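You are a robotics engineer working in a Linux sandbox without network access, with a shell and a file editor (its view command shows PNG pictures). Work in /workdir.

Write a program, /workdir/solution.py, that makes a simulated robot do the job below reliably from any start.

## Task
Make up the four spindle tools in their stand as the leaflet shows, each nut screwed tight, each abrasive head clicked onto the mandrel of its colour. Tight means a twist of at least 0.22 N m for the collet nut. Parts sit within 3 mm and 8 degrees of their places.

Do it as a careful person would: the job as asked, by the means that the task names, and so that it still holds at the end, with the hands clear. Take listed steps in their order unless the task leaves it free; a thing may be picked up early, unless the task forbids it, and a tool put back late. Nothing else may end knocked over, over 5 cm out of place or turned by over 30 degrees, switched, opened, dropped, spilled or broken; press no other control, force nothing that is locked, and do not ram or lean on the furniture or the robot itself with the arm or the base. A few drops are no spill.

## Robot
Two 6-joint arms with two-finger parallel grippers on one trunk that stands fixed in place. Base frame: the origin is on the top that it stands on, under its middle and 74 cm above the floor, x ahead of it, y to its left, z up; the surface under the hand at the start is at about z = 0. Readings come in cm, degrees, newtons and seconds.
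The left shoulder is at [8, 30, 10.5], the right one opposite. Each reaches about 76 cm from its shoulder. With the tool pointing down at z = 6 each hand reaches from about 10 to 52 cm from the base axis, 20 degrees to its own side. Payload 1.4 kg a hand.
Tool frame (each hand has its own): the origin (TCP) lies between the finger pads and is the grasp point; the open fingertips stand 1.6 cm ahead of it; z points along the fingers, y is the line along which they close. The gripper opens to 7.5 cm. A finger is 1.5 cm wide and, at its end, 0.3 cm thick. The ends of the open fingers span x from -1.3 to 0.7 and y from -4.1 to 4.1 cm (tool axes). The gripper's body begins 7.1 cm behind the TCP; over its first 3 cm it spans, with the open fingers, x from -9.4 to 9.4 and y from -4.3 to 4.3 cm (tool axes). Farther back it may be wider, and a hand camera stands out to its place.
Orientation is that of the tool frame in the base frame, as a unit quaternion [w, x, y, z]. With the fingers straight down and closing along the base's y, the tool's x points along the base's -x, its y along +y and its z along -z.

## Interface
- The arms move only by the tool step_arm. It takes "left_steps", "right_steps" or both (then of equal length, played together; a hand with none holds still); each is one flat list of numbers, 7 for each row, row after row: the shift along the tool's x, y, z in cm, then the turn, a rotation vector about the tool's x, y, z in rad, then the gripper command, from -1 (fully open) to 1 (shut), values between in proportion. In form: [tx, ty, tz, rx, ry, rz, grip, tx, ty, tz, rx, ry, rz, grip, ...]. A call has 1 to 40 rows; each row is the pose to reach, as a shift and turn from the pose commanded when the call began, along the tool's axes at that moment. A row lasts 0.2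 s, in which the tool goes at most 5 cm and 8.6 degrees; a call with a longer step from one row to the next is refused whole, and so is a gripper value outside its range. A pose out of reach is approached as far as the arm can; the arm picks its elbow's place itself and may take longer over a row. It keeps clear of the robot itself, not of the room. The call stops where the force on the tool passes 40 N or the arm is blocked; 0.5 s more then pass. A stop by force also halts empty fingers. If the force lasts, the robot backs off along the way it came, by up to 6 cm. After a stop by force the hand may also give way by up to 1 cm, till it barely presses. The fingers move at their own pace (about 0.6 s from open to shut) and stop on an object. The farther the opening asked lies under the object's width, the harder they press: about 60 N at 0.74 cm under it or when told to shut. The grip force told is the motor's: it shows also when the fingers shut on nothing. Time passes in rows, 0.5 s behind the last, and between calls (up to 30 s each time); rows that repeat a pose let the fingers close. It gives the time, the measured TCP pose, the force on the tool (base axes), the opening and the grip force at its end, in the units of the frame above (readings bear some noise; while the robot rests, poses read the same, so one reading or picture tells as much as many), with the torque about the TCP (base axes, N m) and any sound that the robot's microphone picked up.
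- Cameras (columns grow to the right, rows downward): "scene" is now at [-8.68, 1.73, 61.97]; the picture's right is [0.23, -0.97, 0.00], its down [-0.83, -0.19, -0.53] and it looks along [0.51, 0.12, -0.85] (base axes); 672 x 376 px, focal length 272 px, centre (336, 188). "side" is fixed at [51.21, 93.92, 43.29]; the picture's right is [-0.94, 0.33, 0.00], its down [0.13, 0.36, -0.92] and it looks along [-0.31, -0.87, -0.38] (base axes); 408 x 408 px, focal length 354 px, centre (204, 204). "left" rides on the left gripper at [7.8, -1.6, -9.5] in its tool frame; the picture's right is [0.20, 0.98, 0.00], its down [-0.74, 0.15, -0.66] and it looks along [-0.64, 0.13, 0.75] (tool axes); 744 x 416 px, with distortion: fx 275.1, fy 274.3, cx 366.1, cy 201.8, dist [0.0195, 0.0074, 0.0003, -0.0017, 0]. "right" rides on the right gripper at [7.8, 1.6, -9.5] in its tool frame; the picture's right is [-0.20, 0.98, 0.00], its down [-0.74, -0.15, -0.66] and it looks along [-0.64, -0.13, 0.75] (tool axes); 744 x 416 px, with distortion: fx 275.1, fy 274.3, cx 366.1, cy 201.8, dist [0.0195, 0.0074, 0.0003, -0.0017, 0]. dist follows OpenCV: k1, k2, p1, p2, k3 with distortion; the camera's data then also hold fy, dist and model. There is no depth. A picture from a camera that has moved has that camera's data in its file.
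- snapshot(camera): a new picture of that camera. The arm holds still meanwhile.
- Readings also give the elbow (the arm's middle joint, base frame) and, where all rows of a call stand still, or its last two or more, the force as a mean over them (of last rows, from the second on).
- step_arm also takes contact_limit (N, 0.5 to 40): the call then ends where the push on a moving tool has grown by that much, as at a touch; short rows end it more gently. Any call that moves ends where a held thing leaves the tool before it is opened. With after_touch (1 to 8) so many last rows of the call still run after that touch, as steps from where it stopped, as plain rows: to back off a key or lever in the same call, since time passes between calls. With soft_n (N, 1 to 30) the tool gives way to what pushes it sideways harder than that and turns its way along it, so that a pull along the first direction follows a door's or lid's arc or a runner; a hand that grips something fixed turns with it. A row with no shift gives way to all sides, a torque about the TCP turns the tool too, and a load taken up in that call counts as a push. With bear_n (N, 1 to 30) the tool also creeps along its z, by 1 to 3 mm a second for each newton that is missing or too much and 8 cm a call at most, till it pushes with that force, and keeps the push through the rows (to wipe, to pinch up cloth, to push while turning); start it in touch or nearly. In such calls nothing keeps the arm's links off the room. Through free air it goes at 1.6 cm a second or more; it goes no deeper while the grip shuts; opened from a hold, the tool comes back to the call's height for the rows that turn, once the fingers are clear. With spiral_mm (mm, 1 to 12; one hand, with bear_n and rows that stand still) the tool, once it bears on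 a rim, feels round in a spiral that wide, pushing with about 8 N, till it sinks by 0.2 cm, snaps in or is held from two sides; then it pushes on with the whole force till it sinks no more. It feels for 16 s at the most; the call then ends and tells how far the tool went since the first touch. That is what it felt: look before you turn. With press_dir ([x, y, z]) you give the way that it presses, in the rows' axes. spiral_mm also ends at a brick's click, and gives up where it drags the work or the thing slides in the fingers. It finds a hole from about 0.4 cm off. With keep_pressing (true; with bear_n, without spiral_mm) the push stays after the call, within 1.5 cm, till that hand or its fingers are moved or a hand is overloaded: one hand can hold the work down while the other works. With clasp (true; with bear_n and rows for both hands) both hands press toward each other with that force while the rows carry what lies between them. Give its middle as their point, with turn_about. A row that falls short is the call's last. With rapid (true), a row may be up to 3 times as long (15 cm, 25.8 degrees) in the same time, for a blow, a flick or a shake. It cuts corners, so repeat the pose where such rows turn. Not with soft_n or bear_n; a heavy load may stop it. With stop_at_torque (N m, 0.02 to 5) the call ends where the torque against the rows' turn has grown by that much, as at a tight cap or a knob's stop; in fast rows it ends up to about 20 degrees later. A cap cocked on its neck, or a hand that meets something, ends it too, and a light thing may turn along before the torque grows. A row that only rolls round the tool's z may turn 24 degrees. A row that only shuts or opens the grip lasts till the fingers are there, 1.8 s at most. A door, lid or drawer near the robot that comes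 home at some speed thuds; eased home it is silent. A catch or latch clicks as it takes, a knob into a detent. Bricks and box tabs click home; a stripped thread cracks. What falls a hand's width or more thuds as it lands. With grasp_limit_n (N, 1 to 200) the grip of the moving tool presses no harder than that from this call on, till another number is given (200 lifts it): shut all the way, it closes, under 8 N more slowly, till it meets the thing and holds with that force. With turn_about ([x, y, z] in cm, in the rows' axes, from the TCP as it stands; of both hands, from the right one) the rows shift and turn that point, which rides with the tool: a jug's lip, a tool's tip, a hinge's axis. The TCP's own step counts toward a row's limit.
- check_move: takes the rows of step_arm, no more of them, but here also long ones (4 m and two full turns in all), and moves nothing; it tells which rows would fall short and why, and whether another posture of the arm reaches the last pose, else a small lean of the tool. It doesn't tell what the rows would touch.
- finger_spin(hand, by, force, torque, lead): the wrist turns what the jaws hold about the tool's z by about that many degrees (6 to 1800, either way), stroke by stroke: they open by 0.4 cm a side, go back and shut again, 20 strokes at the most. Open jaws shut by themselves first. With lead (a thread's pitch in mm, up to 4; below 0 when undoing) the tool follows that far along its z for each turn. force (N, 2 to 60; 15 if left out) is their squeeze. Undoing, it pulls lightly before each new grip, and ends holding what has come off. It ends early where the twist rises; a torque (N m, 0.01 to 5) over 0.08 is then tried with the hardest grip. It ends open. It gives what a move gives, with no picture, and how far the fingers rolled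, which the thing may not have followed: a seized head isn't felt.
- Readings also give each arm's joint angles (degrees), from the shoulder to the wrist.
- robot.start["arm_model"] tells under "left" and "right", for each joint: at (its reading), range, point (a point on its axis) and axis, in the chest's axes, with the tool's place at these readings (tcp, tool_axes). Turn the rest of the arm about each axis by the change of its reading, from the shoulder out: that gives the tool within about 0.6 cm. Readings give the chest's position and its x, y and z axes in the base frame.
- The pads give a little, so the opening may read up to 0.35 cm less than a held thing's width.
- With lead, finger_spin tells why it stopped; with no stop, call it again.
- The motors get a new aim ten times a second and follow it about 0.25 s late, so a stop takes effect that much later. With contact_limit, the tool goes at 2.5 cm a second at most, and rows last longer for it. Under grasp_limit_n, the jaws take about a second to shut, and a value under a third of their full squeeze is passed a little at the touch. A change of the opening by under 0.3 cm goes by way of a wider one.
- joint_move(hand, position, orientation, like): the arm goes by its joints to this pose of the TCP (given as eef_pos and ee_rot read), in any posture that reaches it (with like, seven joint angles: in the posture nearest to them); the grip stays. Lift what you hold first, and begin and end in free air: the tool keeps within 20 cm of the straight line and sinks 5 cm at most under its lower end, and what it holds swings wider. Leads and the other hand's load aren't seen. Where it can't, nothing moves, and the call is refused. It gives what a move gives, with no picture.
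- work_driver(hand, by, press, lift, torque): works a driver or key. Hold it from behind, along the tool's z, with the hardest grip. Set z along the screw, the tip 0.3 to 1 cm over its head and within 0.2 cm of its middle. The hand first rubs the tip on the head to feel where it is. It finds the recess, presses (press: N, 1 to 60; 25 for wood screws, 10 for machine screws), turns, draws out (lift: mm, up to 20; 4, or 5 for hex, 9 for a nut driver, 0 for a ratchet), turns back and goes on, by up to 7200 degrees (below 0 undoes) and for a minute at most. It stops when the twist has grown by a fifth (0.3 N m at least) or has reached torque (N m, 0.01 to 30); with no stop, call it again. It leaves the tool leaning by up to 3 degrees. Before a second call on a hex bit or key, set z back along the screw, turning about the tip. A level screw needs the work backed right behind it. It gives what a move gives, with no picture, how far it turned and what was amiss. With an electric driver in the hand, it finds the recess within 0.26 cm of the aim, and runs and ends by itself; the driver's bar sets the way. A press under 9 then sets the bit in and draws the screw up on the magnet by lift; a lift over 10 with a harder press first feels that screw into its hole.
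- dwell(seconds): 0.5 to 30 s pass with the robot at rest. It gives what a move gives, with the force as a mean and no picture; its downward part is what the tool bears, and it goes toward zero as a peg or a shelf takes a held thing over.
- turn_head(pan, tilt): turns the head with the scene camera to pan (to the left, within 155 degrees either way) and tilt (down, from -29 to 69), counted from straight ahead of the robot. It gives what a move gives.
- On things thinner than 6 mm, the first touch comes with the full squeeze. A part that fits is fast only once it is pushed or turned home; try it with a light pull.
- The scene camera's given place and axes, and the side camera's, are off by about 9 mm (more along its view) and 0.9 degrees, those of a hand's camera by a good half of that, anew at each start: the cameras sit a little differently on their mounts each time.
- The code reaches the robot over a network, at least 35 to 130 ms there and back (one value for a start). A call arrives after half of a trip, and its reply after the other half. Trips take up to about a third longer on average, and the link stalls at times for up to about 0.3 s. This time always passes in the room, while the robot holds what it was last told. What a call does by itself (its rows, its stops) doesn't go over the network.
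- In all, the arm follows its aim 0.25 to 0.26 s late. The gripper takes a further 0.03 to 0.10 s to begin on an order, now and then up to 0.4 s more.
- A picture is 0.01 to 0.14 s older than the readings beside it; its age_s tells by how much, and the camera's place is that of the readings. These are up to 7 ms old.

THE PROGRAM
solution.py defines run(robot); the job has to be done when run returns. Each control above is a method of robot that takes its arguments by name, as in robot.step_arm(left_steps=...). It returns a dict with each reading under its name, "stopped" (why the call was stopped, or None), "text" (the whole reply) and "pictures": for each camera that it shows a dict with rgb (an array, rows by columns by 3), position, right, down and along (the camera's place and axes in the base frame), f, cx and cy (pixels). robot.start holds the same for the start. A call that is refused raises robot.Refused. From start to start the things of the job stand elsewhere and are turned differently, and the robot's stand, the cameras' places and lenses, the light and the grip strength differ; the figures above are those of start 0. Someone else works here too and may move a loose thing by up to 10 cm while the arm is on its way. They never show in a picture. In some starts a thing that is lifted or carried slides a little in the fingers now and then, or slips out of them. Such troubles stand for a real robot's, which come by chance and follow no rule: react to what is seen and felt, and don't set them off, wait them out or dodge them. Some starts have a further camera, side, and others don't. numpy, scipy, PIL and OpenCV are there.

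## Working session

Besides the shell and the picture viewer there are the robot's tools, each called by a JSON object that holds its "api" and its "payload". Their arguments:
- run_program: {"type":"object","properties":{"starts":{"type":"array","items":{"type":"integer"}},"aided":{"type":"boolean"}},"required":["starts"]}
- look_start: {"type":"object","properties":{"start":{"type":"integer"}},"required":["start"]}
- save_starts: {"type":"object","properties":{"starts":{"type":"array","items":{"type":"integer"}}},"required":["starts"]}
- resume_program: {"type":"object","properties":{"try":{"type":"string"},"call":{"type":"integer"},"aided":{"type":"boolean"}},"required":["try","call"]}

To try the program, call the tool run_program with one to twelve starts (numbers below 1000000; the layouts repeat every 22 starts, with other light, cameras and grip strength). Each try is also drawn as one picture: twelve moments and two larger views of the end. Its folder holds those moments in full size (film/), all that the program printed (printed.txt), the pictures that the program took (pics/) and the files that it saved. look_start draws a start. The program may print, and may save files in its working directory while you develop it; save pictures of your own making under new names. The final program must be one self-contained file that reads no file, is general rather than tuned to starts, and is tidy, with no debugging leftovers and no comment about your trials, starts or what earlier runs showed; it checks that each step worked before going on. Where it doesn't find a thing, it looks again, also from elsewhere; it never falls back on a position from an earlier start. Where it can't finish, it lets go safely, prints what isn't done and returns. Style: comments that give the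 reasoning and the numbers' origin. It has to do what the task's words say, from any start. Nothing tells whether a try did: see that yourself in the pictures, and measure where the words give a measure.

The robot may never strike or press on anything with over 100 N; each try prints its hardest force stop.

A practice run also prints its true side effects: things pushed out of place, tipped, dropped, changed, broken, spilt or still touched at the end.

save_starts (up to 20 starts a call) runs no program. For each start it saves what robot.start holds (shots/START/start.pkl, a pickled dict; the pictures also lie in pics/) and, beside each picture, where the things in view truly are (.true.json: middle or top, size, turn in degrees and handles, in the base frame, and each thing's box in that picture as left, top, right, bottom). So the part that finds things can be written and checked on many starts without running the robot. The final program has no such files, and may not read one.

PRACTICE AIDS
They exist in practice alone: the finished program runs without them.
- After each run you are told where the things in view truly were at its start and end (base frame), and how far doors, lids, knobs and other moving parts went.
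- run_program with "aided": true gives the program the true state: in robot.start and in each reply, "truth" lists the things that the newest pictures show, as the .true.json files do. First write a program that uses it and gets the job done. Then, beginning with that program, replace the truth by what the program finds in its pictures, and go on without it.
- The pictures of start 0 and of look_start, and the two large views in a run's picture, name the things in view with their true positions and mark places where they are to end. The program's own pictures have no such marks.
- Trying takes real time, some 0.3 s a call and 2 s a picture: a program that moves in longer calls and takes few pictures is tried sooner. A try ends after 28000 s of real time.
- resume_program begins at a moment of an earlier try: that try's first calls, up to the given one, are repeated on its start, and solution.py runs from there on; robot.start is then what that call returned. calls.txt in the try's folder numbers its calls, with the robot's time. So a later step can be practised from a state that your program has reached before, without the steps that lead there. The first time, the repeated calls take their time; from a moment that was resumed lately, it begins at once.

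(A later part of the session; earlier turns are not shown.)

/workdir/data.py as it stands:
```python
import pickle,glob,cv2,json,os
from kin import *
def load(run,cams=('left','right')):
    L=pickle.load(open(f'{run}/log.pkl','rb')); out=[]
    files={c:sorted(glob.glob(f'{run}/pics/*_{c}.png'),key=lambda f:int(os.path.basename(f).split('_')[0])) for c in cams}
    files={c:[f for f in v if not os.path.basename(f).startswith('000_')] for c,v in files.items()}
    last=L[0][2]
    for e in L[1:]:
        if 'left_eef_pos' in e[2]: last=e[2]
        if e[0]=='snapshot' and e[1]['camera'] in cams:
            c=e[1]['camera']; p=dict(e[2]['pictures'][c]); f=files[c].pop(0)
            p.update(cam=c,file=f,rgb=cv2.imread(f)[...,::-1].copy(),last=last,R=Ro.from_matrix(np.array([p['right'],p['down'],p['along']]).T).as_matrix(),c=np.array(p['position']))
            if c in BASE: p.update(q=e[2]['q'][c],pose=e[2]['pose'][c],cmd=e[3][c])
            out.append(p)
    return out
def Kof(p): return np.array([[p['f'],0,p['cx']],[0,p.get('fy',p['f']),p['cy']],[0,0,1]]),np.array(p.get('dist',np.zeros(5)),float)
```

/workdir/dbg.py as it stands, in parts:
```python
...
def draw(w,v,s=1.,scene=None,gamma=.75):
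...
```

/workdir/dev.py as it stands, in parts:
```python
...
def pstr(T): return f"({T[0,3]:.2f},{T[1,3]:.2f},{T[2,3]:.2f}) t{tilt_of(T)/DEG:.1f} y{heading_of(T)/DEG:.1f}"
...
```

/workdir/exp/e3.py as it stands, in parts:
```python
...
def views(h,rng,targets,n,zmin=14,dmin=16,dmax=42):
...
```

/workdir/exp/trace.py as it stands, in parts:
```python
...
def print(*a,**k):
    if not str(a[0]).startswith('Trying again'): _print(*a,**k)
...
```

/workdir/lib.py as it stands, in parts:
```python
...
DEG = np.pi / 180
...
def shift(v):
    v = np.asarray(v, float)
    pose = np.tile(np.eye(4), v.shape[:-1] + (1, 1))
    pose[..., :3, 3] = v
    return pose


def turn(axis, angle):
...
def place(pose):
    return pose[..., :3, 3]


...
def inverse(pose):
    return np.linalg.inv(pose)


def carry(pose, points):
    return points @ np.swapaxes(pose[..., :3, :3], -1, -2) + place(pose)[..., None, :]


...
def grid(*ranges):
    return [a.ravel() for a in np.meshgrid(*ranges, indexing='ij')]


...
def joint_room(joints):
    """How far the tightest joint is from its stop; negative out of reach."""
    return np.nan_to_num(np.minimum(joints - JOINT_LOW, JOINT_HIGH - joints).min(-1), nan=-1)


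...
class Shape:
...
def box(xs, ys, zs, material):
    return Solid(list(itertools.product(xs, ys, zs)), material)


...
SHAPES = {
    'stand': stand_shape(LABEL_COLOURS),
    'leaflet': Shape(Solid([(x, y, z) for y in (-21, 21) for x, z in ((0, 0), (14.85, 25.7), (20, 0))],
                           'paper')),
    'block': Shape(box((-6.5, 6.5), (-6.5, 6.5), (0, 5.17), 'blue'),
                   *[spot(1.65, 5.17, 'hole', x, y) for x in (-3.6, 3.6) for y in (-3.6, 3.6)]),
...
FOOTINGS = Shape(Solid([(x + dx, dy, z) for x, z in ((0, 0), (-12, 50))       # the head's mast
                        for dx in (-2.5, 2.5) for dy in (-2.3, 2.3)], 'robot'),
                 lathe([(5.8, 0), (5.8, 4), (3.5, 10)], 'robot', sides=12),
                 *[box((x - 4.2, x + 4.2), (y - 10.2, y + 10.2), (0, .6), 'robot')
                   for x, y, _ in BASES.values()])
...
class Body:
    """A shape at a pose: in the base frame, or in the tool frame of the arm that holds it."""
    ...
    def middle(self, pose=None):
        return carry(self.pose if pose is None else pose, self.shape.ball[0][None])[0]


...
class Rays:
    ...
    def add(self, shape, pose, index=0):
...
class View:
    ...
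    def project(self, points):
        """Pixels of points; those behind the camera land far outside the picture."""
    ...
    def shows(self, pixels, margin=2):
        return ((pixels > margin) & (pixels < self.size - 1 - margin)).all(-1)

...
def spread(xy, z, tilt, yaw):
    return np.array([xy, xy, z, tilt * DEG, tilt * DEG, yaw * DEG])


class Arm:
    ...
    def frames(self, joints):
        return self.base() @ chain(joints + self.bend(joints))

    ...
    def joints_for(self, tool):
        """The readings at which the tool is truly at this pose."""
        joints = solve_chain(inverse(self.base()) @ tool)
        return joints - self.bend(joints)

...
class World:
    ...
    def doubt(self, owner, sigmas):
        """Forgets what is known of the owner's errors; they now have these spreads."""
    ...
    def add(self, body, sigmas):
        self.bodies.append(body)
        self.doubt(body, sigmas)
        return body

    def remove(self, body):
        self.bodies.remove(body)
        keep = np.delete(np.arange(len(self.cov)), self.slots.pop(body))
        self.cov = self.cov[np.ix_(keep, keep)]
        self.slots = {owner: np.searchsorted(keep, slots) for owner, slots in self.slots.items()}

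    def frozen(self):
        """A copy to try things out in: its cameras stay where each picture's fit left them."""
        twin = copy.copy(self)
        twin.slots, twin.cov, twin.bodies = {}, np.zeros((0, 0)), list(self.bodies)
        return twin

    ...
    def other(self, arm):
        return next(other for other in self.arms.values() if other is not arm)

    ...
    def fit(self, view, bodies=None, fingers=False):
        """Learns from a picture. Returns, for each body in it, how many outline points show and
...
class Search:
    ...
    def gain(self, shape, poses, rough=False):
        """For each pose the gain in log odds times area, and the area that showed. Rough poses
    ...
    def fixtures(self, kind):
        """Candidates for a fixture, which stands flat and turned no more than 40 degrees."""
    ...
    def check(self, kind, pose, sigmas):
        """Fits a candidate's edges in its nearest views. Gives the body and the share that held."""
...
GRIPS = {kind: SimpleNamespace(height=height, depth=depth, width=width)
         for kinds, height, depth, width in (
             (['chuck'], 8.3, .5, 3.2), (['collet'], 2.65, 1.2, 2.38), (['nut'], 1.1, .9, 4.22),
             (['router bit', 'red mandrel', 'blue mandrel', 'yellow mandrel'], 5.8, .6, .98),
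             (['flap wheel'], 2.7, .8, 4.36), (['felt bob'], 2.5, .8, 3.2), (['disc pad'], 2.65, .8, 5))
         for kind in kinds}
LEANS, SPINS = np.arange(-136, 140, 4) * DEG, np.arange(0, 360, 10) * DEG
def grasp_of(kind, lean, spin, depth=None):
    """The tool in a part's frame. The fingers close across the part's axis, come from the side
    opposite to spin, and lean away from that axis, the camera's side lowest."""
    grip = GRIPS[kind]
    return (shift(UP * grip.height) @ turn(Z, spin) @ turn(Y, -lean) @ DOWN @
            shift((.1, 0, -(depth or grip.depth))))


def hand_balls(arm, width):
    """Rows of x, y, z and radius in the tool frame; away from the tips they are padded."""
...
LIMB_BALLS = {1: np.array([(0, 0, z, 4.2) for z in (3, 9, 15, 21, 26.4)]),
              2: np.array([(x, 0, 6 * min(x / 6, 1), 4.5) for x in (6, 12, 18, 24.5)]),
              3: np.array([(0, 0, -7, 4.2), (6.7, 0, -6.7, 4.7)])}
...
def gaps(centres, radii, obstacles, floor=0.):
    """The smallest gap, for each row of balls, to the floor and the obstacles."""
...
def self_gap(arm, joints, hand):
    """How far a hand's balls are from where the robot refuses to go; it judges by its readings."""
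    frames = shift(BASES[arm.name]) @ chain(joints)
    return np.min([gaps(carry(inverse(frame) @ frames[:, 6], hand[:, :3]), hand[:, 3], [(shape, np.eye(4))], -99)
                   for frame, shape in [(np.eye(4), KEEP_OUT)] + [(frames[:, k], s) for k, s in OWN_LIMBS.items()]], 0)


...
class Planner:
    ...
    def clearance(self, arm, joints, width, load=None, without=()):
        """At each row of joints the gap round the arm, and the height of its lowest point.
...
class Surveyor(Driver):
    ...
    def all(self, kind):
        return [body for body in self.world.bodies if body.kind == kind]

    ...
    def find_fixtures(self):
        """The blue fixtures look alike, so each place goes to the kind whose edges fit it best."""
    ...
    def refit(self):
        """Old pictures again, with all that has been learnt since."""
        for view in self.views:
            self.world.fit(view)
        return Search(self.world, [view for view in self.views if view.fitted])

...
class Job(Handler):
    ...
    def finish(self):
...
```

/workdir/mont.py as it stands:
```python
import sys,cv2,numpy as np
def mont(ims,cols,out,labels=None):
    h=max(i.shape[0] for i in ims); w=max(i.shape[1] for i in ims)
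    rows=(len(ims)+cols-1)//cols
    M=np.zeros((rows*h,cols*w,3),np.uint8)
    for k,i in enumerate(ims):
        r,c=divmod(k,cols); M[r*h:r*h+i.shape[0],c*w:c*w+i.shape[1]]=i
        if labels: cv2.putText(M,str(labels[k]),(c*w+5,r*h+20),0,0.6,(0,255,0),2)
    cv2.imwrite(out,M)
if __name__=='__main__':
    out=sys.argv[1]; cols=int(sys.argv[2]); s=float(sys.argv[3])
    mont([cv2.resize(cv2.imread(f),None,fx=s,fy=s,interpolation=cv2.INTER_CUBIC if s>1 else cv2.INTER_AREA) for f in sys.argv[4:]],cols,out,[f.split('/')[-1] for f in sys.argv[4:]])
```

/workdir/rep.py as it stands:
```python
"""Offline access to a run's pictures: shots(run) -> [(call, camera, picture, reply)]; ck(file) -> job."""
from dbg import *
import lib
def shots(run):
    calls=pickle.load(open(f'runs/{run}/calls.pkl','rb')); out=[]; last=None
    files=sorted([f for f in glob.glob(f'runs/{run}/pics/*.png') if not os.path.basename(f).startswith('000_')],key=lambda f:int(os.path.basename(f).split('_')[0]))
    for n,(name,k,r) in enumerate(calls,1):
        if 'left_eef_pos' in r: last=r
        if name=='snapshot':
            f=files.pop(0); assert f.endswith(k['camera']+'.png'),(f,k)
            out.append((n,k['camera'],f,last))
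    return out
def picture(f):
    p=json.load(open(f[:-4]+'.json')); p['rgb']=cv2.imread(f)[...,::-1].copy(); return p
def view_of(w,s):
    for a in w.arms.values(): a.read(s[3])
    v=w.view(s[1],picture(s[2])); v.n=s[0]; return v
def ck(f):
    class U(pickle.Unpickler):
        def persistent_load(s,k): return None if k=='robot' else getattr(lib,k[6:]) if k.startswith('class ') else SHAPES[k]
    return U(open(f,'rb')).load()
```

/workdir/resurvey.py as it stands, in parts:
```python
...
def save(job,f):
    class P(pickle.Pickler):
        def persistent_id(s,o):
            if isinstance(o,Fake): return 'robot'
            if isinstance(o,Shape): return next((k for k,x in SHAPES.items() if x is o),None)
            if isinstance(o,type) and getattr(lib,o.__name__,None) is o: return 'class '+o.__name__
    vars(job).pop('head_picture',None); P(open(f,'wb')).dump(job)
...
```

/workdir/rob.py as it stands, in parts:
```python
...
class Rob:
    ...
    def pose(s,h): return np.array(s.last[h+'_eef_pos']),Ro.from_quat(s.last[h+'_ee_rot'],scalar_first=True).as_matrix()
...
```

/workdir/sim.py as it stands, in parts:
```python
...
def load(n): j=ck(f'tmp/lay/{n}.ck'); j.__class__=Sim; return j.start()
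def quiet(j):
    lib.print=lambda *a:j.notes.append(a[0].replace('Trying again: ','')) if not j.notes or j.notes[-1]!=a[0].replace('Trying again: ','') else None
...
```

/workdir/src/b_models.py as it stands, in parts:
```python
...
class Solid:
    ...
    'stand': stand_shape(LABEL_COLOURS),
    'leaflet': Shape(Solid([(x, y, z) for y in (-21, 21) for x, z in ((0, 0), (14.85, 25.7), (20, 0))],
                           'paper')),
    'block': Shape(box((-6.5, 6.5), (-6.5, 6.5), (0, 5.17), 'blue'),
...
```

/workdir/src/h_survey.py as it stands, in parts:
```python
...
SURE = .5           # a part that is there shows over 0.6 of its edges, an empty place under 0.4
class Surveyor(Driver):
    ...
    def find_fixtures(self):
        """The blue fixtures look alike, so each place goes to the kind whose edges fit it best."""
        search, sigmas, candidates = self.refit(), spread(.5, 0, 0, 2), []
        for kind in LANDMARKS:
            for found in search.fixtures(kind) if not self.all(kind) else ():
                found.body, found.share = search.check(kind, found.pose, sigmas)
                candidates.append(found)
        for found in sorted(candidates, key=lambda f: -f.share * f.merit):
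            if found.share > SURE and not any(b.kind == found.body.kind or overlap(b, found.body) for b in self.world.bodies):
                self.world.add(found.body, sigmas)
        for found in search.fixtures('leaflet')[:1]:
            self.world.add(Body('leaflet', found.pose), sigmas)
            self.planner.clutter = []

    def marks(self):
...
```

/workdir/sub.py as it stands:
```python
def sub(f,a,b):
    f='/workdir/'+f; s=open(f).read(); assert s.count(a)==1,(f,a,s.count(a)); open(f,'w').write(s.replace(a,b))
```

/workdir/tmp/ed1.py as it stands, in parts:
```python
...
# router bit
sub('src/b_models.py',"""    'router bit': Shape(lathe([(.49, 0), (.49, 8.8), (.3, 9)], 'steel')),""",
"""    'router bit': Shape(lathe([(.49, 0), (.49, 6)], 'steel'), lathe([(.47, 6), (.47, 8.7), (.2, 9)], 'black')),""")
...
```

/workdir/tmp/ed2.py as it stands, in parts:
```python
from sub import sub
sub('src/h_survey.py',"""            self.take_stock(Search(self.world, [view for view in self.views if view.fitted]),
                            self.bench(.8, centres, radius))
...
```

```bash
cd /workdir; export OMP_NUM_THREADS=1; cat > hard2.py <<'E'
from sim import *
def why(j,arm,q,w,b):
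    F=arm.frames(q); out=[]
    for k,B in {6:hand_balls(arm,w),2:LIMB_BALLS[2],3:LIMB_BALLS[3]}.items():
        C=carry(F[k],B[:,:3])[:,None]
        for name,ob,fl in [(o.kind,[(o.shape,o.pose)],-99) for o in j.world.bodies if o is not b]+[('floor',[],0),('foot',[(FOOTINGS,np.eye(4))],-99)]:
            g=gaps(C,B[:,3],ob,fl); out.append((round(g.min(),2),name,k,B[g.argmin()].round(1).tolist()))
    out.append((round(self_gap(arm,q[None],hand_balls(arm,w))[0],2),'self'))
    return sorted(out)[:3]
if __name__=='__main__':
  for n in (1,10,12,14,20):
    j=load(n); quiet(j)
    try: j.finish()
    except Fail: pass
    level=min(len(s.parts) for s in j.stations); st=[s for s in j.stations if len(s.parts)==level][0]
    b=[b for b in j.all(st.kinds[level]) if b not in j.fast][0]; print(n,b.kind,pstr(b.pose))
    l,s=grid(LEANS,SPINS); G=grasp_of(b.kind,l,s); w=GRIPS[b.kind].width+.7
    for arm in j.arms:
        q=arm.joints_for(b.pose@G); k=np.flatnonzero(joint_room(q)>1*DEG)
        if not len(k): continue
        g=j.planner.clearance(arm,q[k],w,without=(b,j.world.other(arm)))[0]
        for i in np.argsort(-g)[[0,3]]: print('  ',arm.name,f'gap {g[i]:.2f} lean {l[k[i]]/DEG:.0f}',(q[k[i]]/DEG).round(),why(j,arm,q[k[i]],w,b))
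E
python hard2.py; cat top.py | head -30
```

```text
1 collet (31.84,-9.58,1.14) t88.5 y122.8
   left gap -0.83 lean 124 [-62.  49. -31. -19.  34.  85.] [(np.float64(-0.83), 'stand', 6, [-0.2, -2.9, -4.6, 1.0]), (np.float64(-0.79), 'block', 6, [-2.6, 2.0, -1.0, 0.4]), (np.float64(-0.11), 'chuck', 6, [-0.4, -3.1, -7.6, 1.7])]
   left gap -0.99 lean 128 [-63.  50. -31. -18.  38.  87.] [(np.float64(-0.99), 'stand', 6, [-0.2, -2.9, -4.6, 1.0]), (np.float64(-0.68), 'block', 6, [-2.6, 2.0, -1.0, 0.4]), (np.float64(-0.1), 'chuck', 6, [-0.4, -3.1, -7.6, 1.7])]
   right gap -0.59 lean 92 [ 15.  44.  -2. -24.  58.  30.] [(np.float64(-0.59), 'floor', 6, [0.5, -1.7, 1.5, 0.2]), (np.float64(-0.57), 'stand', 6, [-0.1, -2.6, -3.3, 0.8]), (np.float64(-0.37), 'chuck', 6, [8.5, 1.6, -10.8, 2.1])]
   right gap -0.68 lean 88 [ 25.  34.  -1. -29.  29.  13.] [(np.float64(-0.68), 'block', 6, [-3.5, 2.2, -2.0, 0.6]), (np.float64(-0.42), 'stand', 6, [-0.1, -2.6, -3.3, 0.8]), (np.float64(-0.2), 'collet', 6, [4.0, 1.1, -11.7, 1.4])]
10 collet (12.96,34.25,0.00) t0.0 y-156.9
   left gap -0.15 lean -16 [ 50. -15.  53. -23.  -4.  11.] [(np.float64(-0.15), 'self'), (np.float64(1.5), 'foot', 6, [-0.5, 1.7, 1.5, 0.2]), (np.float64(2.09), 'floor', 6, [-0.5, -1.7, 1.5, 0.2])]
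   left gap -0.25 lean -20 [ 50. -10.  52. -22.  -5.  10.] [(np.float64(-0.25), 'self'), (np.float64(1.48), 'foot', 6, [-0.5, 1.7, 1.5, 0.2]), (np.float64(2.08), 'floor', 6, [-0.5, -1.7, 1.5, 0.2])]
   right gap -1.35 lean 60 [ 74.  69. -58. -55.  48.  36.] [(np.float64(-0.9), 'floor', 6, [8.5, 1.6, -10.8, 2.1]), (np.float64(0.36), 'self'), (np.float64(1.37), 'foot', 6, [0.5, 1.7, 1.5, 0.2])]
   right gap -1.95 lean 60 [ 76.  58. -35. -75.  40.  25.] [(np.float64(-0.9), 'floor', 6, [8.5, 1.6, -10.8, 2.1]), (np.float64(0.24), 'self'), (np.float64(1.26), 'foot', 6, [0.5, 1.7, 1.5, 0.2])]
12 collet (28.96,41.66,1.30) t92.9 y-145.4
   left gap -0.04 lean 92 [ 44. -16.  55. -58.  -3.  83.] [(np.float64(-0.04), 'short strip', 6, [-0.5, 1.7, 1.5, 0.2]), (np.float64(0.14), 'chuck', 6, [8.5, -1.6, -10.8, 2.1]), (np.float64(0.16), 'floor', 6, [-0.5, 1.7, 1.5, 0.2])]
   left gap -0.08 lean 76 [ 54.  -0.  44. -47. -19.  71.] [(np.float64(-0.08), 'short strip', 6, [-0.5, 1.7, 1.5, 0.2]), (np.float64(0.28), 'block', 6, [0.5, -1.7, 1.5, 0.2]), (np.float64(0.34), 'floor', 6, [-0.5, 1.7, 1.5, 0.2])]
   right gap -0.82 lean 124 [ 80.  85. -67. -93.  -8.  76.] [(np.float64(-0.82), 'stand', 6, [8.5, 1.6, -10.8, 2.1]), (np.float64(-0.78), 'floor', 6, [0.5, 1.7, 1.5, 0.2]), (np.float64(-0.4), 'short strip', 6, [-1.8, 1.8, 0.0, 0.3])]
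   right gap -1.41 lean 136 [  76.   78.  -51. -105.    8.   77.] [(np.float64(-1.41), 'stand', 6, [4.0, 1.1, -11.7, 1.4]), (np.float64(-0.97), 'floor', 6, [8.5, 1.6, -10.8, 2.1]), (np.float64(-0.23), 'short strip', 6, [-1.8, 1.8, 0.0, 0.3])]
14 collet (-1.45,19.83,0.00) t0.0 y-154.0
   left gap -0.63 lean -48 [-145.   24.   35.   -8.   13.  -14.] [(np.float64(-0.63), 'self'), (np.float64(-0.47), 'floor', 6, [-8.9, -3.0, -5.8, 1.3]), (np.float64(2.09), 'foot', 6, [0.5, 1.7, 1.5, 0.2])]
   left gap -0.90 lean -36 [-143.   12.   40.  -13.   11.  -18.] [(np.float64(-0.9), 'self'), (np.float64(1.87), 'floor', 6, [-8.9, -3.0, -5.8, 1.3]), (np.float64(2.03), 'foot', 6, [0.5, 1.7, 1.5, 0.2])]
   right gap -0.36 lean 24 [ 97.  42. -23. -36. -10. -26.] [(np.float64(-0.36), 'foot', 2, [12.0, 0.0, 6.0, 4.5]), (np.float64(-0.35), 'self'), (np.float64(1.6), 'foot', 6, [-0.0, -1.7, 1.5, 0.2])]
   right gap -0.79 lean 24 [ 97.  41. -20. -38.  -6. -16.] [(np.float64(-0.79), 'self'), (np.float64(0.07), 'foot', 2, [12.0, 0.0, 6.0, 4.5]), (np.float64(1.53), 'foot', 6, [0.5, -1.7, 1.5, 0.2])]
20 nut (45.68,1.39,0.00) t0.0 y89.4
   left gap -0.60 lean 52 [ -30.   22.   27. -100.  -23.  -18.] [(np.float64(-0.6), 'leaflet', 6, [-0.5, 2.6, 1.5, 0.2]), (np.float64(-0.6), 'router bit', 2, [24.5, 0.0, 6.0, 4.5]), (np.float64(-0.58), 'floor', 6, [8.5, -1.6, -10.8, 2.1])]
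   left gap -0.63 lean 44 [-32.  25.  18. -85. -20. -20.] [(np.float64(-0.63), 'leaflet', 6, [-0.5, 2.6, 1.5, 0.2]), (np.float64(-0.14), 'stand', 6, [8.5, -1.6, -10.8, 2.1]), (np.float64(0.11), 'floor', 6, [0.5, 2.6, 1.5, 0.2])]
   right gap -0.17 lean 0 [ 44.  64. -60.  -4.  -2. 101.] [(np.float64(-0.17), 'stand', 6, [-8.9, 3.9, -5.8, 1.3]), (np.float64(-0.14), 'leaflet', 6, [0.5, -2.6, 1.5, 0.2]), (np.float64(0.31), 'chuck', 6, [-8.9, 3.9, -5.8, 1.3])]
   right gap -0.55 lean 20 [ 38.  65. -62.  -5.  18.  88.] [(np.float64(-0.55), 'leaflet', 6, [0.4, -2.7, 0.8, 0.2]), (np.float64(0.19), 'floor', 6, [0.5, -2.6, 1.5, 0.2]), (np.float64(1.96), 'leaflet', 3, [6.7, 0.0, -6.7, 4.7])]
"""top.py RUN out.png [z]: top-down mosaic of a survey's hand views (closest steep view per pixel)"""
from rep import *
def mosaic(job,z=0.5,S=7):
    w=job.world; sy=place(job.stand.pose)[1]
    xs=np.arange(72,-6,-1/S); ys=np.arange(sy+66,sy-66,-1/S); P=np.stack(np.broadcast_arrays(xs[:,None],ys[None],z),-1)
    best=np.zeros(P.shape[:2]); I=np.zeros(P.shape,np.uint8)
    for v in job.views:
        if not v.fitted: continue
        sc=w.frozen().stage(v); u=v.project(P).astype(np.float32); d=place(v.pose)-P; q=(d[...,2]/norm(d))**3/norm(d)*v.shows(u)
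        m=v.cast(v.lattice(4),sc); m=((m.material==MATERIAL.robot)|(m.material==MATERIAL.finger)).reshape(-1,len(np.arange(2,v.size[0],4))).astype(np.float32)
        q*=cv2.remap(m,u/4-.5,None,cv2.INTER_LINEAR)<.01
        J=cv2.remap(v.rgb,u,None,cv2.INTER_LINEAR)/w.table_colour[v.camera]*np.array([190,180,160]); k=q>best; I[k]=J[k].clip(0,255); best[k]=q[k]
    I=np.ascontiguousarray(I[...,::-1])
    for b in w.bodies:
        m=b.middle(); cv2.putText(I,b.kind[:3],(int((ys[0]-m[1])*S)+12,int((xs[0]-m[0])*S)-8),0,.4,(0,0,255),1)
    for x in range(0,72,10): cv2.putText(I,str(x),(0,int((xs[0]-x)*S)),0,.35,(0,255,0),1)
    for y in range(-100,100,10): cv2.putText(I,str(y),(int((ys[0]-y)*S),10),0,.35,(0,255,0),1)
    return I
if __name__=='__main__':
    out=[]
    for run in sys.argv[2:]:
        job=ck(glob.glob(f'runs/{run}/survey_*.ck')[0]); out.append(mosaic(job))
    cv2.imwrite(sys.argv[1],np.vstack([o[:540,:920] for o in out]))
```

```bash
cd /workdir; export OMP_NUM_THREADS=1; python - <<'E'
from sim import *
for n in range(22):
    j=load(n); L=j.all('leaflet'); print(n,*(pstr(inverse(j.stand.pose)@b.pose) for b in L),end=' | ' if n%3<2 else '\n')
E
python top.py tmp/a.png 027_start20 026_start12
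```

```text
0 (27.11,-0.33,0.00) t0.0 y-1.0 | 1 (20.68,-0.27,0.00) t0.0 y8.1 | 2 (25.34,-5.35,0.00) t0.0 y-10.2
3 (20.50,3.75,-0.00) t0.0 y0.7 | 4 (21.77,2.69,-0.00) t0.0 y-2.9 | 5 (22.67,-4.34,0.00) t0.0 y-1.9
6 (21.07,-9.74,0.00) t0.0 y-3.5 | 7 (19.64,-8.52,-0.00) t0.0 y-17.7 | 8 (17.17,-1.89,0.00) t0.0 y5.4
9 (24.35,-7.38,-0.00) t0.0 y9.8 | 10 (24.63,-6.14,-0.00) t0.0 y8.0 | 11 (22.39,-12.78,0.00) t0.0 y-0.8
12 (25.45,6.33,0.00) t0.0 y-7.6 | 13 (26.39,2.74,0.00) t0.0 y-0.0 | 14 (23.15,-8.78,0.00) t0.0 y-2.0
15 (24.32,-5.12,-0.00) t0.0 y-0.6 | 16 (22.51,5.71,0.00) t0.0 y-21.9 | 17 (24.86,7.08,-0.00) t0.0 y5.7
18 (26.01,-6.75,-0.00) t0.0 y-6.6 | 19 (25.29,-4.01,-0.00) t0.0 y4.1 | 20 (21.05,16.25,-0.00) t0.0 y-22.8
21 (23.60,-0.90,0.00) t0.0 y7.5 | 
```

View /workdir/tmp/a.png

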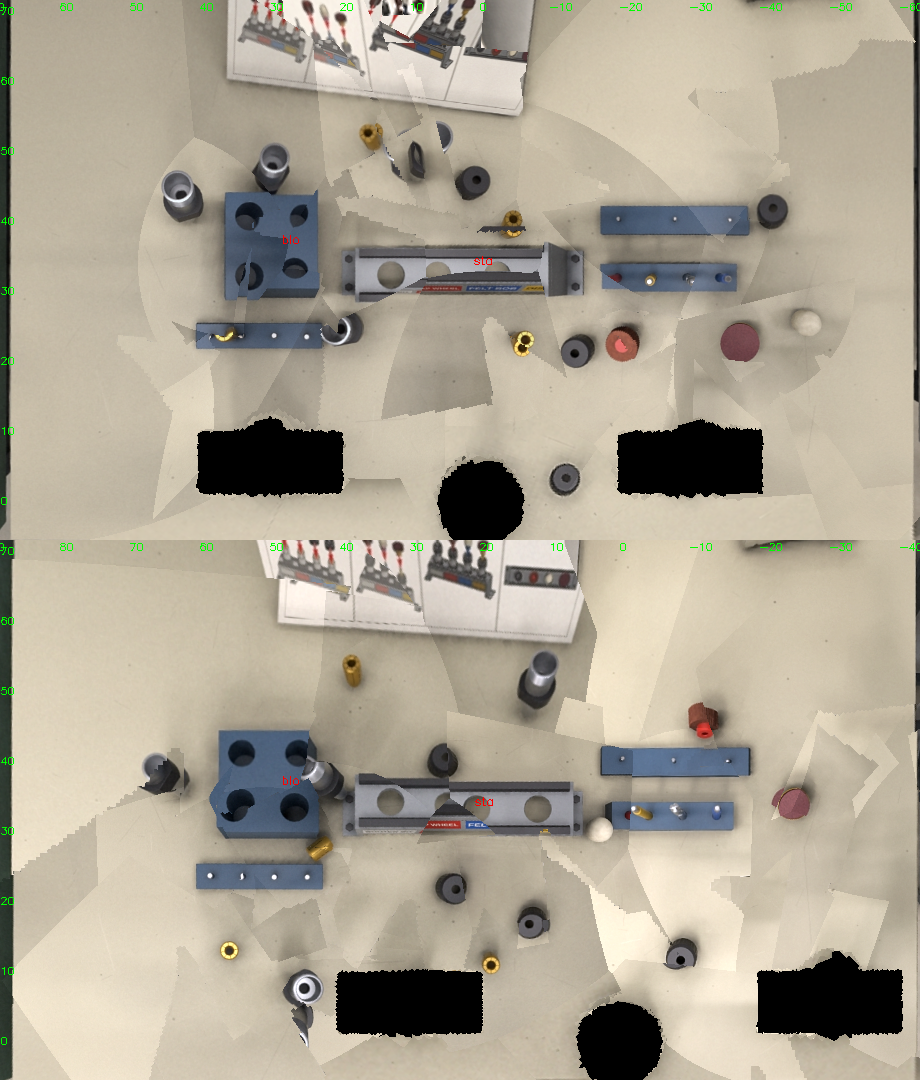

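```bash
cd /workdir; export OMP_NUM_THREADS=1; cat dbg.py | head -40; cat > leaf.py <<'E'
from rep import *
def svk(n):
    f=glob.glob(f'runs/02[67]_start{n}/survey_*.ck'); return ck(f[0] if f else f'tmp/sv_023_start{n}.ck')
if __name__=='__main__':
    out=[]
    for n in (20,12):
        j=svk(n); j.find_fixtures(); j.refit(); L=j.all('leaflet')[0]; print(pstr(L.pose))
        sc=[(v.shows(v.project(carry(L.pose,L.shape.points))).sum()+v.shows(v.project(L.middle())),k) for k,v in enumerate(j.views) if v.fitted]
        ims=[cv2.resize(draw(j.world,j.views[k],1.),(560,313)) for _,k in sorted(sc)[::-1][:4]]
        out+= [np.hstack(ims[:2]),np.hstack(ims[2:])]
    cv2.imwrite('tmp/a.png',np.vstack(out))
E
python leaf.py
```

```text
import pickle,glob,json,os,time,sys
from lib import *
from mont import mont
import data
np.set_printoptions(precision=2,suppress=True,linewidth=170)
def mkview(w,p):
    for a in w.arms.values(): a.read(p['last'])
    v=w.view(p['cam'],p); v.file=os.path.basename(p['file']); return v
def draw(w,v,s=1.,scene=None,gamma=.75):
    scene=scene or w.stage(v); I=cv2.resize((255*(v.rgb[...,::-1]/255.)**gamma).astype(np.uint8),None,fx=s,fy=s,interpolation=cv2.INTER_CUBIC)
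    o=v.outline(scene,[k for k,(b,_) in enumerate(scene) if b.kind!='robot'],4/s)
    if o is not None:
        for k in np.unique(o.index):
            for u in v.project(carry(scene[k][1],o.local[o.index==k])): cv2.circle(I,tuple(int(a) for a in ((u+.5)*s-.5)*16),9,(0,255,0),-1,cv2.LINE_AA,4)
    m=(v.cast(v.lattice(4),scene).material==MATERIAL.robot).reshape(-1,len(np.arange(2,v.size[0],4)))
    m=cv2.resize(m.astype(np.uint8),I.shape[1::-1],interpolation=cv2.INTER_NEAREST)>0; I[m,2]=np.minimum(I[m,2].astype(int)+50,255)
    return I
def pstr(T): return f"({T[0,3]:.2f},{T[1,3]:.2f},{T[2,3]:.2f}) t{tilt_of(T)/DEG:.1f} y{np.arctan2(T[1,0],T[0,0])/DEG:.1f}"
NAME={'collet chuck':'chuck','spring collet':'collet','collet nut':'nut'}
def truth(s): return [(NAME.get(t['name'],t['name']),np.array(t['centre']),t) for t in json.load(open(f'shots/{s%22}/pics/000_scene.true.json'))['things']]
(54.14,18.77,0.00) t0.0 y-22.8
(58.47,28.82,0.00) t0.0 y-7.5
```

View /workdir/tmp/a.png

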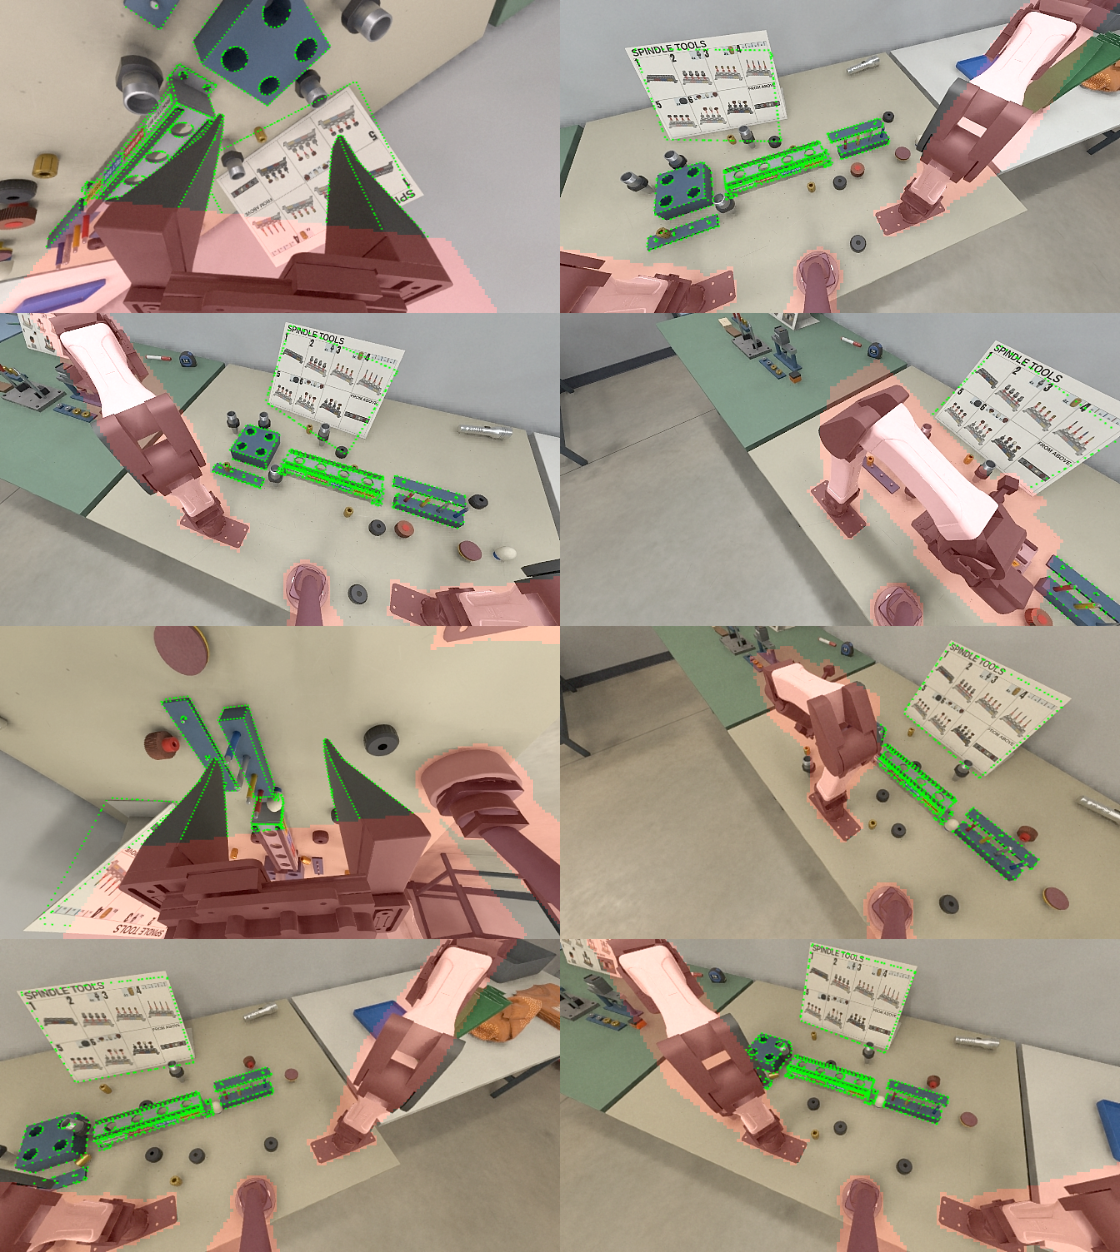

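```bash
cd /workdir; export OMP_NUM_THREADS=1; cat > leaf2.py <<'E'
from leaf import *
SHAPES['leaflet']=S=Shape(box((0,.1),(-21,21),(0,29.7),'paper'))
for n in map(int,sys.argv[1:]):
    j=svk(n); j.find_fixtures(); w=j.world
    for b in j.all('leaflet'): w.remove(b)
    se=j.refit(); sx,sy,_=place(j.stand.pose); V=[v for v in j.views if v.fitted]
    x,y,a,t=grid(np.arange(18,34,1.5),np.arange(-16,17,2),np.arange(-16,17,4)*DEG,np.array([15,22])*DEG)
    P=shift(np.c_[x+sx,y+sy,0*x])@turn(Z,a)@turn(Y,t); g=se.gain(S,P)[0]; R=[]
    for k in np.argsort(-g)[:40:8]:
        f=w.frozen(); b=f.add(Body('leaflet',P[k]),np.array([1,1,.3,0,4*DEG,3*DEG]))
        for v in V: f.fit(v,[b])
        f.doubt(b,np.array([.3,.3,.2,0,1*DEG,1*DEG]))
        c=np.array([f.fit(v,[b]).get(b,(0,0)) for v in V]); R.append((c[:,0]@c[:,1]/c[:,0].sum(),b.pose,P[k]))
    R.sort(key=lambda r:-r[0]); print(n,' | '.join(f'{r[0]:.2f} {pstr(inverse(j.stand.pose)@r[1])}' for r in R[:3]),'colour best',pstr(inverse(j.stand.pose)@P[g.argmax()]),flush=True)
E
(python leaf2.py 0 1 2 3 4 5 6 7 8 9 10 > tmp/simA.txt 2>&1 &  python leaf2.py 11 12 13 14 15 16 17 18 19 20 21 > tmp/simB.txt 2>&1; wait); cat tmp/simA.txt tmp/simB.txt
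```

```text
0 0.88 (26.82,-0.14,0.43) t29.1 y-0.9 | 0.88 (26.86,-0.14,0.39) t29.1 y-1.2 | 0.69 (27.69,-0.24,0.39) t24.9 y-1.7 colour best (27.00,0.05,-0.00) t22.0 y0.1
1 0.75 (19.77,0.53,0.94) t29.5 y8.9 | 0.72 (19.64,0.62,1.07) t29.4 y9.4 | 0.53 (21.62,-0.58,0.30) t28.9 y9.8 colour best (21.00,0.03,0.00) t22.0 y4.1
2 0.68 (26.36,-5.38,0.20) t30.3 y-15.6 | 0.58 (26.26,-4.50,0.11) t26.4 y-15.2 | 0.56 (25.81,-5.36,0.24) t26.4 y-10.9 colour best (25.50,-6.00,-0.00) t22.0 y-8.0
3 0.83 (19.95,3.98,0.62) t29.7 y1.2 | 0.61 (21.56,3.88,0.16) t24.3 y0.3 | 0.60 (20.75,4.01,-0.50) t22.3 y1.8 colour best (21.00,3.98,0.00) t22.0 y-0.1
4 0.75 (25.42,2.29,0.43) t29.5 y7.0 | 0.66 (26.47,2.35,0.15) t32.2 y11.6 | 0.66 (25.51,2.26,0.30) t27.2 y6.2 colour best (25.50,2.00,-0.00) t15.0 y4.0
5 0.86 (22.16,-3.96,0.56) t29.6 y-2.0 | 0.84 (22.21,-3.99,0.49) t29.0 y-2.5 | 0.72 (22.72,-4.05,0.78) t28.9 y-2.7 colour best (22.51,-3.96,0.00) t15.0 y0.1
6 0.72 (20.90,-9.55,0.20) t28.1 y-4.7 | 0.70 (20.42,-9.42,0.77) t29.7 y-4.1 | 0.54 (21.35,-10.27,0.12) t25.9 y0.4 colour best (20.98,-10.04,0.00) t22.0 y-4.1
7 0.91 (22.45,-11.84,0.73) t29.9 y2.8 | 0.60 (23.65,-11.86,-0.38) t23.4 y3.4 | 0.56 (23.42,-11.70,0.12) t19.9 y5.7 colour best (22.49,-10.03,0.00) t15.0 y3.9
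8 0.87 (16.85,-1.73,0.57) t29.6 y5.8 | 0.78 (16.89,-1.69,0.57) t29.4 y5.8 | 0.60 (17.76,-1.82,0.45) t27.3 y7.6 colour best (18.00,-0.04,0.00) t22.0 y-0.1
9 0.72 (23.46,-7.72,0.96) t30.0 y11.7 | 0.57 (24.38,-7.84,0.69) t24.2 y14.3 | 0.57 (24.07,-7.92,0.84) t27.2 y13.4 colour best (23.99,-8.02,-0.00) t15.0 y8.0
10 0.61 (24.72,-5.41,0.44) t27.4 y5.1 | 0.47 (25.21,-5.65,-0.01) t27.9 y10.5 | 0.46 (25.08,-6.32,0.06) t29.5 y11.5 colour best (24.00,-5.99,-0.00) t22.0 y4.0
11 0.87 (21.88,-12.54,0.53) t30.2 y-0.9 | 0.71 (22.79,-12.63,0.47) t29.5 y-3.1 | 0.65 (22.49,-12.60,0.70) t29.4 y-1.5 colour best (22.50,-11.99,-0.00) t22.0 y0.0
12 0.76 (27.02,5.36,0.30) t26.3 y-4.5 | 0.71 (26.28,6.18,0.64) t28.9 y-6.6 | 0.69 (26.22,5.16,0.57) t24.8 y-8.1 colour best (27.00,3.97,0.00) t22.0 y-0.1
13 0.91 (25.83,2.77,0.56) t30.0 y-0.0 | 0.89 (25.69,2.70,0.74) t29.8 y-0.2 | 0.67 (28.02,2.81,-0.14) t24.0 y1.1 colour best (27.01,1.87,0.00) t22.0 y-0.3
14 0.85 (21.94,-9.35,0.58) t28.9 y1.4 | 0.74 (22.48,-9.39,0.67) t28.1 y1.0 | 0.66 (22.95,-9.39,0.47) t29.1 y3.1 colour best (23.98,-10.04,0.00) t22.0 y7.9
15 0.85 (23.71,-5.60,0.41) t29.2 y0.6 | 0.85 (23.67,-5.60,0.45) t29.5 y0.6 | 0.84 (23.62,-5.59,0.51) t29.6 y0.7 colour best (23.99,-6.05,0.00) t22.0 y-0.1
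16 0.64 (24.97,0.41,0.52) t26.5 y5.1 | 0.56 (25.24,0.40,0.40) t26.5 y4.3 | 0.55 (25.69,-0.81,-0.18) t23.3 y8.0 colour best (25.50,0.04,0.00) t22.0 y8.1
17 0.80 (25.27,7.24,0.46) t27.2 y6.8 | 0.64 (26.09,7.15,-0.33) t22.0 y8.3 | 0.56 (25.92,7.20,-0.06) t16.7 y9.1 colour best (25.51,7.97,-0.00) t22.0 y7.9
18 0.81 (25.11,-6.76,0.81) t28.4 y-7.1 | 0.78 (24.99,-6.78,0.92) t27.9 y-7.8 | 0.67 (27.36,-6.90,-0.11) t25.0 y-6.2 colour best (25.49,-8.02,0.00) t22.0 y-0.1
19 0.74 (25.36,-3.84,0.26) t27.7 y5.8 | 0.55 (26.24,-3.80,0.54) t18.3 y5.0 | 0.52 (24.48,-2.17,0.99) t24.0 y5.0 colour best (25.50,-4.01,-0.00) t22.0 y4.0
20 0.80 (26.01,12.63,0.43) t27.1 y-8.2 | 0.70 (26.48,13.27,0.17) t24.5 y-13.5 | 0.64 (26.16,13.67,0.34) t25.4 y-12.8 colour best (25.48,12.04,-0.00) t22.0 y-7.9
21 0.77 (23.05,-0.72,0.63) t27.1 y8.4 | 0.76 (23.85,-0.72,0.57) t27.5 y8.9 | 0.72 (23.73,-0.70,0.50) t26.8 y7.4 colour best (24.00,-0.02,0.00) t22.0 y3.9
```

```bash
cd /workdir; export OMP_NUM_THREADS=1; python - <<'E'
from sub import sub
sub('src/b_models.py',"""    'leaflet': Shape(Solid([(x, y, z) for y in (-21, 21) for x, z in ((0, 0), (14.85, 25.7), (20, 0))],
                           'paper')),""","""    'leaflet': Shape(Solid([(x + thick, y, z) for x, z in ((-.3, 0), (14.85, 26.3))     # A3, leaning 30 degrees
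                            for y in (-21, 21) for thick in (0, .15)], 'paper')),""")
sub('src/h_survey.py',"""        for found in search.fixtures('leaflet')[:1]:
            self.world.add(Body('leaflet', found.pose), sigmas)
            self.planner.clutter = []
""","""        self.find_leaflet(search)

    def find_leaflet(self, search):
        \"\"\"It stands behind the stand. Paper is much like the wall, so its edges have the last word.\"\"\"
        x, y, spin = grid(np.arange(14, 36, 1.5), np.arange(-30, 31, 2.), np.arange(-20, 21, 4) * DEG)
        poses, sigmas = self.stand.pose @ shift(np.c_[x, y, 0 * x]) @ turn(Z, spin), spread(1, 0, 0, 3)
        best = poses[np.argsort(-search.gain(SHAPES['leaflet'], poses)[0])[:12]]
        body, share = max((search.check('leaflet', pose, sigmas) for pose in best), key=lambda found: found[1])
        if share > SURE - .1:
            self.world.add(body, sigmas / 2)
            self.planner.clutter = []
""")
E
./build.sh; cat > leaf3.py <<'E'
from leaf import *
import time
for n in map(int,sys.argv[1:]):
    j=svk(n); t=time.process_time(); j.find_fixtures(); t=time.process_time()-t; L=j.all('leaflet')
    if not L: print(n,'none'); continue
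    b=L[0]; p0=pstr(inverse(j.stand.pose)@b.pose); j.refit(); f=j.world.frozen()
    c=np.array([f.fit(v,[b]).get(b,(0,0)) for v in j.views if v.fitted]); print(n,p0,'->',pstr(inverse(j.stand.pose)@b.pose),f'{c[:,0]@c[:,1]/c[:,0].sum():.2f} cpu{t:.0f}',flush=True)
    k=ck(f'tmp/lay/{n}.ck'); k.all('leaflet')[0].pose=b.pose
    from resurvey import save
    save(k,f'tmp/lay/{n}.ck')
E
(python leaf3.py 0 1 2 3 4 5 6 7 8 9 10 > tmp/simA.txt 2>&1 &  python leaf3.py 11 12 13 14 15 16 17 18 19 20 21 > tmp/simB.txt 2>&1; wait); cat tmp/simA.txt tmp/simB.txt
```

```text
0 (27.65,0.33,0.00) t0.0 y-1.0 -> (27.64,0.33,-0.00) t0.0 y-0.8 0.76 cpu18
1 (20.88,0.42,-0.00) t0.0 y7.5 -> (20.84,0.41,0.00) t0.0 y7.9 0.67 cpu27
2 (25.66,-4.70,0.00) t0.0 y-10.1 -> (25.77,-4.76,0.00) t0.0 y-10.2 0.74 cpu23
3 (20.88,4.42,0.00) t0.0 y0.8 -> (20.75,3.90,-0.00) t0.0 y0.7 0.75 cpu22
4 (25.14,2.11,-0.00) t0.0 y5.1 -> (25.19,2.21,-0.00) t0.0 y4.7 0.83 cpu17
5 (23.10,-3.91,-0.00) t0.0 y-1.8 -> (23.00,-3.94,-0.00) t0.0 y-1.8 0.78 cpu19
6 (21.46,-9.20,-0.00) t0.0 y-3.4 -> (21.35,-9.61,-0.00) t0.0 y-3.3 0.84 cpu19
7 (23.38,-12.05,-0.00) t0.0 y1.7 -> (23.24,-12.15,-0.00) t0.0 y2.3 0.94 cpu14
8 (17.63,-1.29,0.00) t0.0 y5.2 -> (17.46,-1.47,0.00) t0.0 y5.5 0.70 cpu13
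9 (24.76,-7.28,0.00) t0.0 y10.0 -> (24.64,-7.30,-0.00) t0.0 y9.8 0.74 cpu19
10 (24.64,-5.04,0.00) t0.0 y3.8 -> (24.67,-5.26,0.00) t0.0 y4.0 0.75 cpu16
11 (22.55,-12.55,0.00) t0.0 y-1.3 -> (22.68,-12.84,0.00) t0.0 y-0.9 0.77 cpu24
12 (26.59,5.44,0.00) t0.0 y-3.5 -> (26.52,5.50,-0.00) t0.0 y-4.1 0.83 cpu20
13 (26.78,2.63,-0.00) t0.0 y0.5 -> (26.67,2.71,-0.00) t0.0 y0.0 0.77 cpu17
14 (22.79,-9.83,-0.00) t0.0 y1.2 -> (22.74,-9.51,-0.00) t0.0 y0.8 0.77 cpu24
15 (24.30,-5.48,-0.00) t0.0 y0.4 -> (24.29,-5.69,0.00) t0.0 y0.2 0.83 cpu21
16 (25.01,0.25,0.00) t0.0 y4.7 -> (24.82,0.25,-0.00) t0.0 y4.4 0.69 cpu16
17 (25.20,7.05,-0.00) t0.0 y5.5 -> (25.15,7.08,-0.00) t0.0 y5.8 0.87 cpu16
18 (26.32,-6.07,0.00) t0.0 y-6.7 -> (26.44,-6.18,-0.00) t0.0 y-6.5 0.79 cpu18
19 (25.86,-3.99,-0.00) t0.0 y4.2 -> (25.64,-3.97,0.00) t0.0 y4.5 0.82 cpu16
20 (25.73,12.70,0.00) t0.0 y-6.6 -> (25.83,12.79,0.00) t0.0 y-7.0 0.79 cpu13
21 (23.95,-0.68,0.00) t0.0 y7.7 -> (23.92,-0.84,0.00) t0.0 y7.8 0.84 cpu17
```

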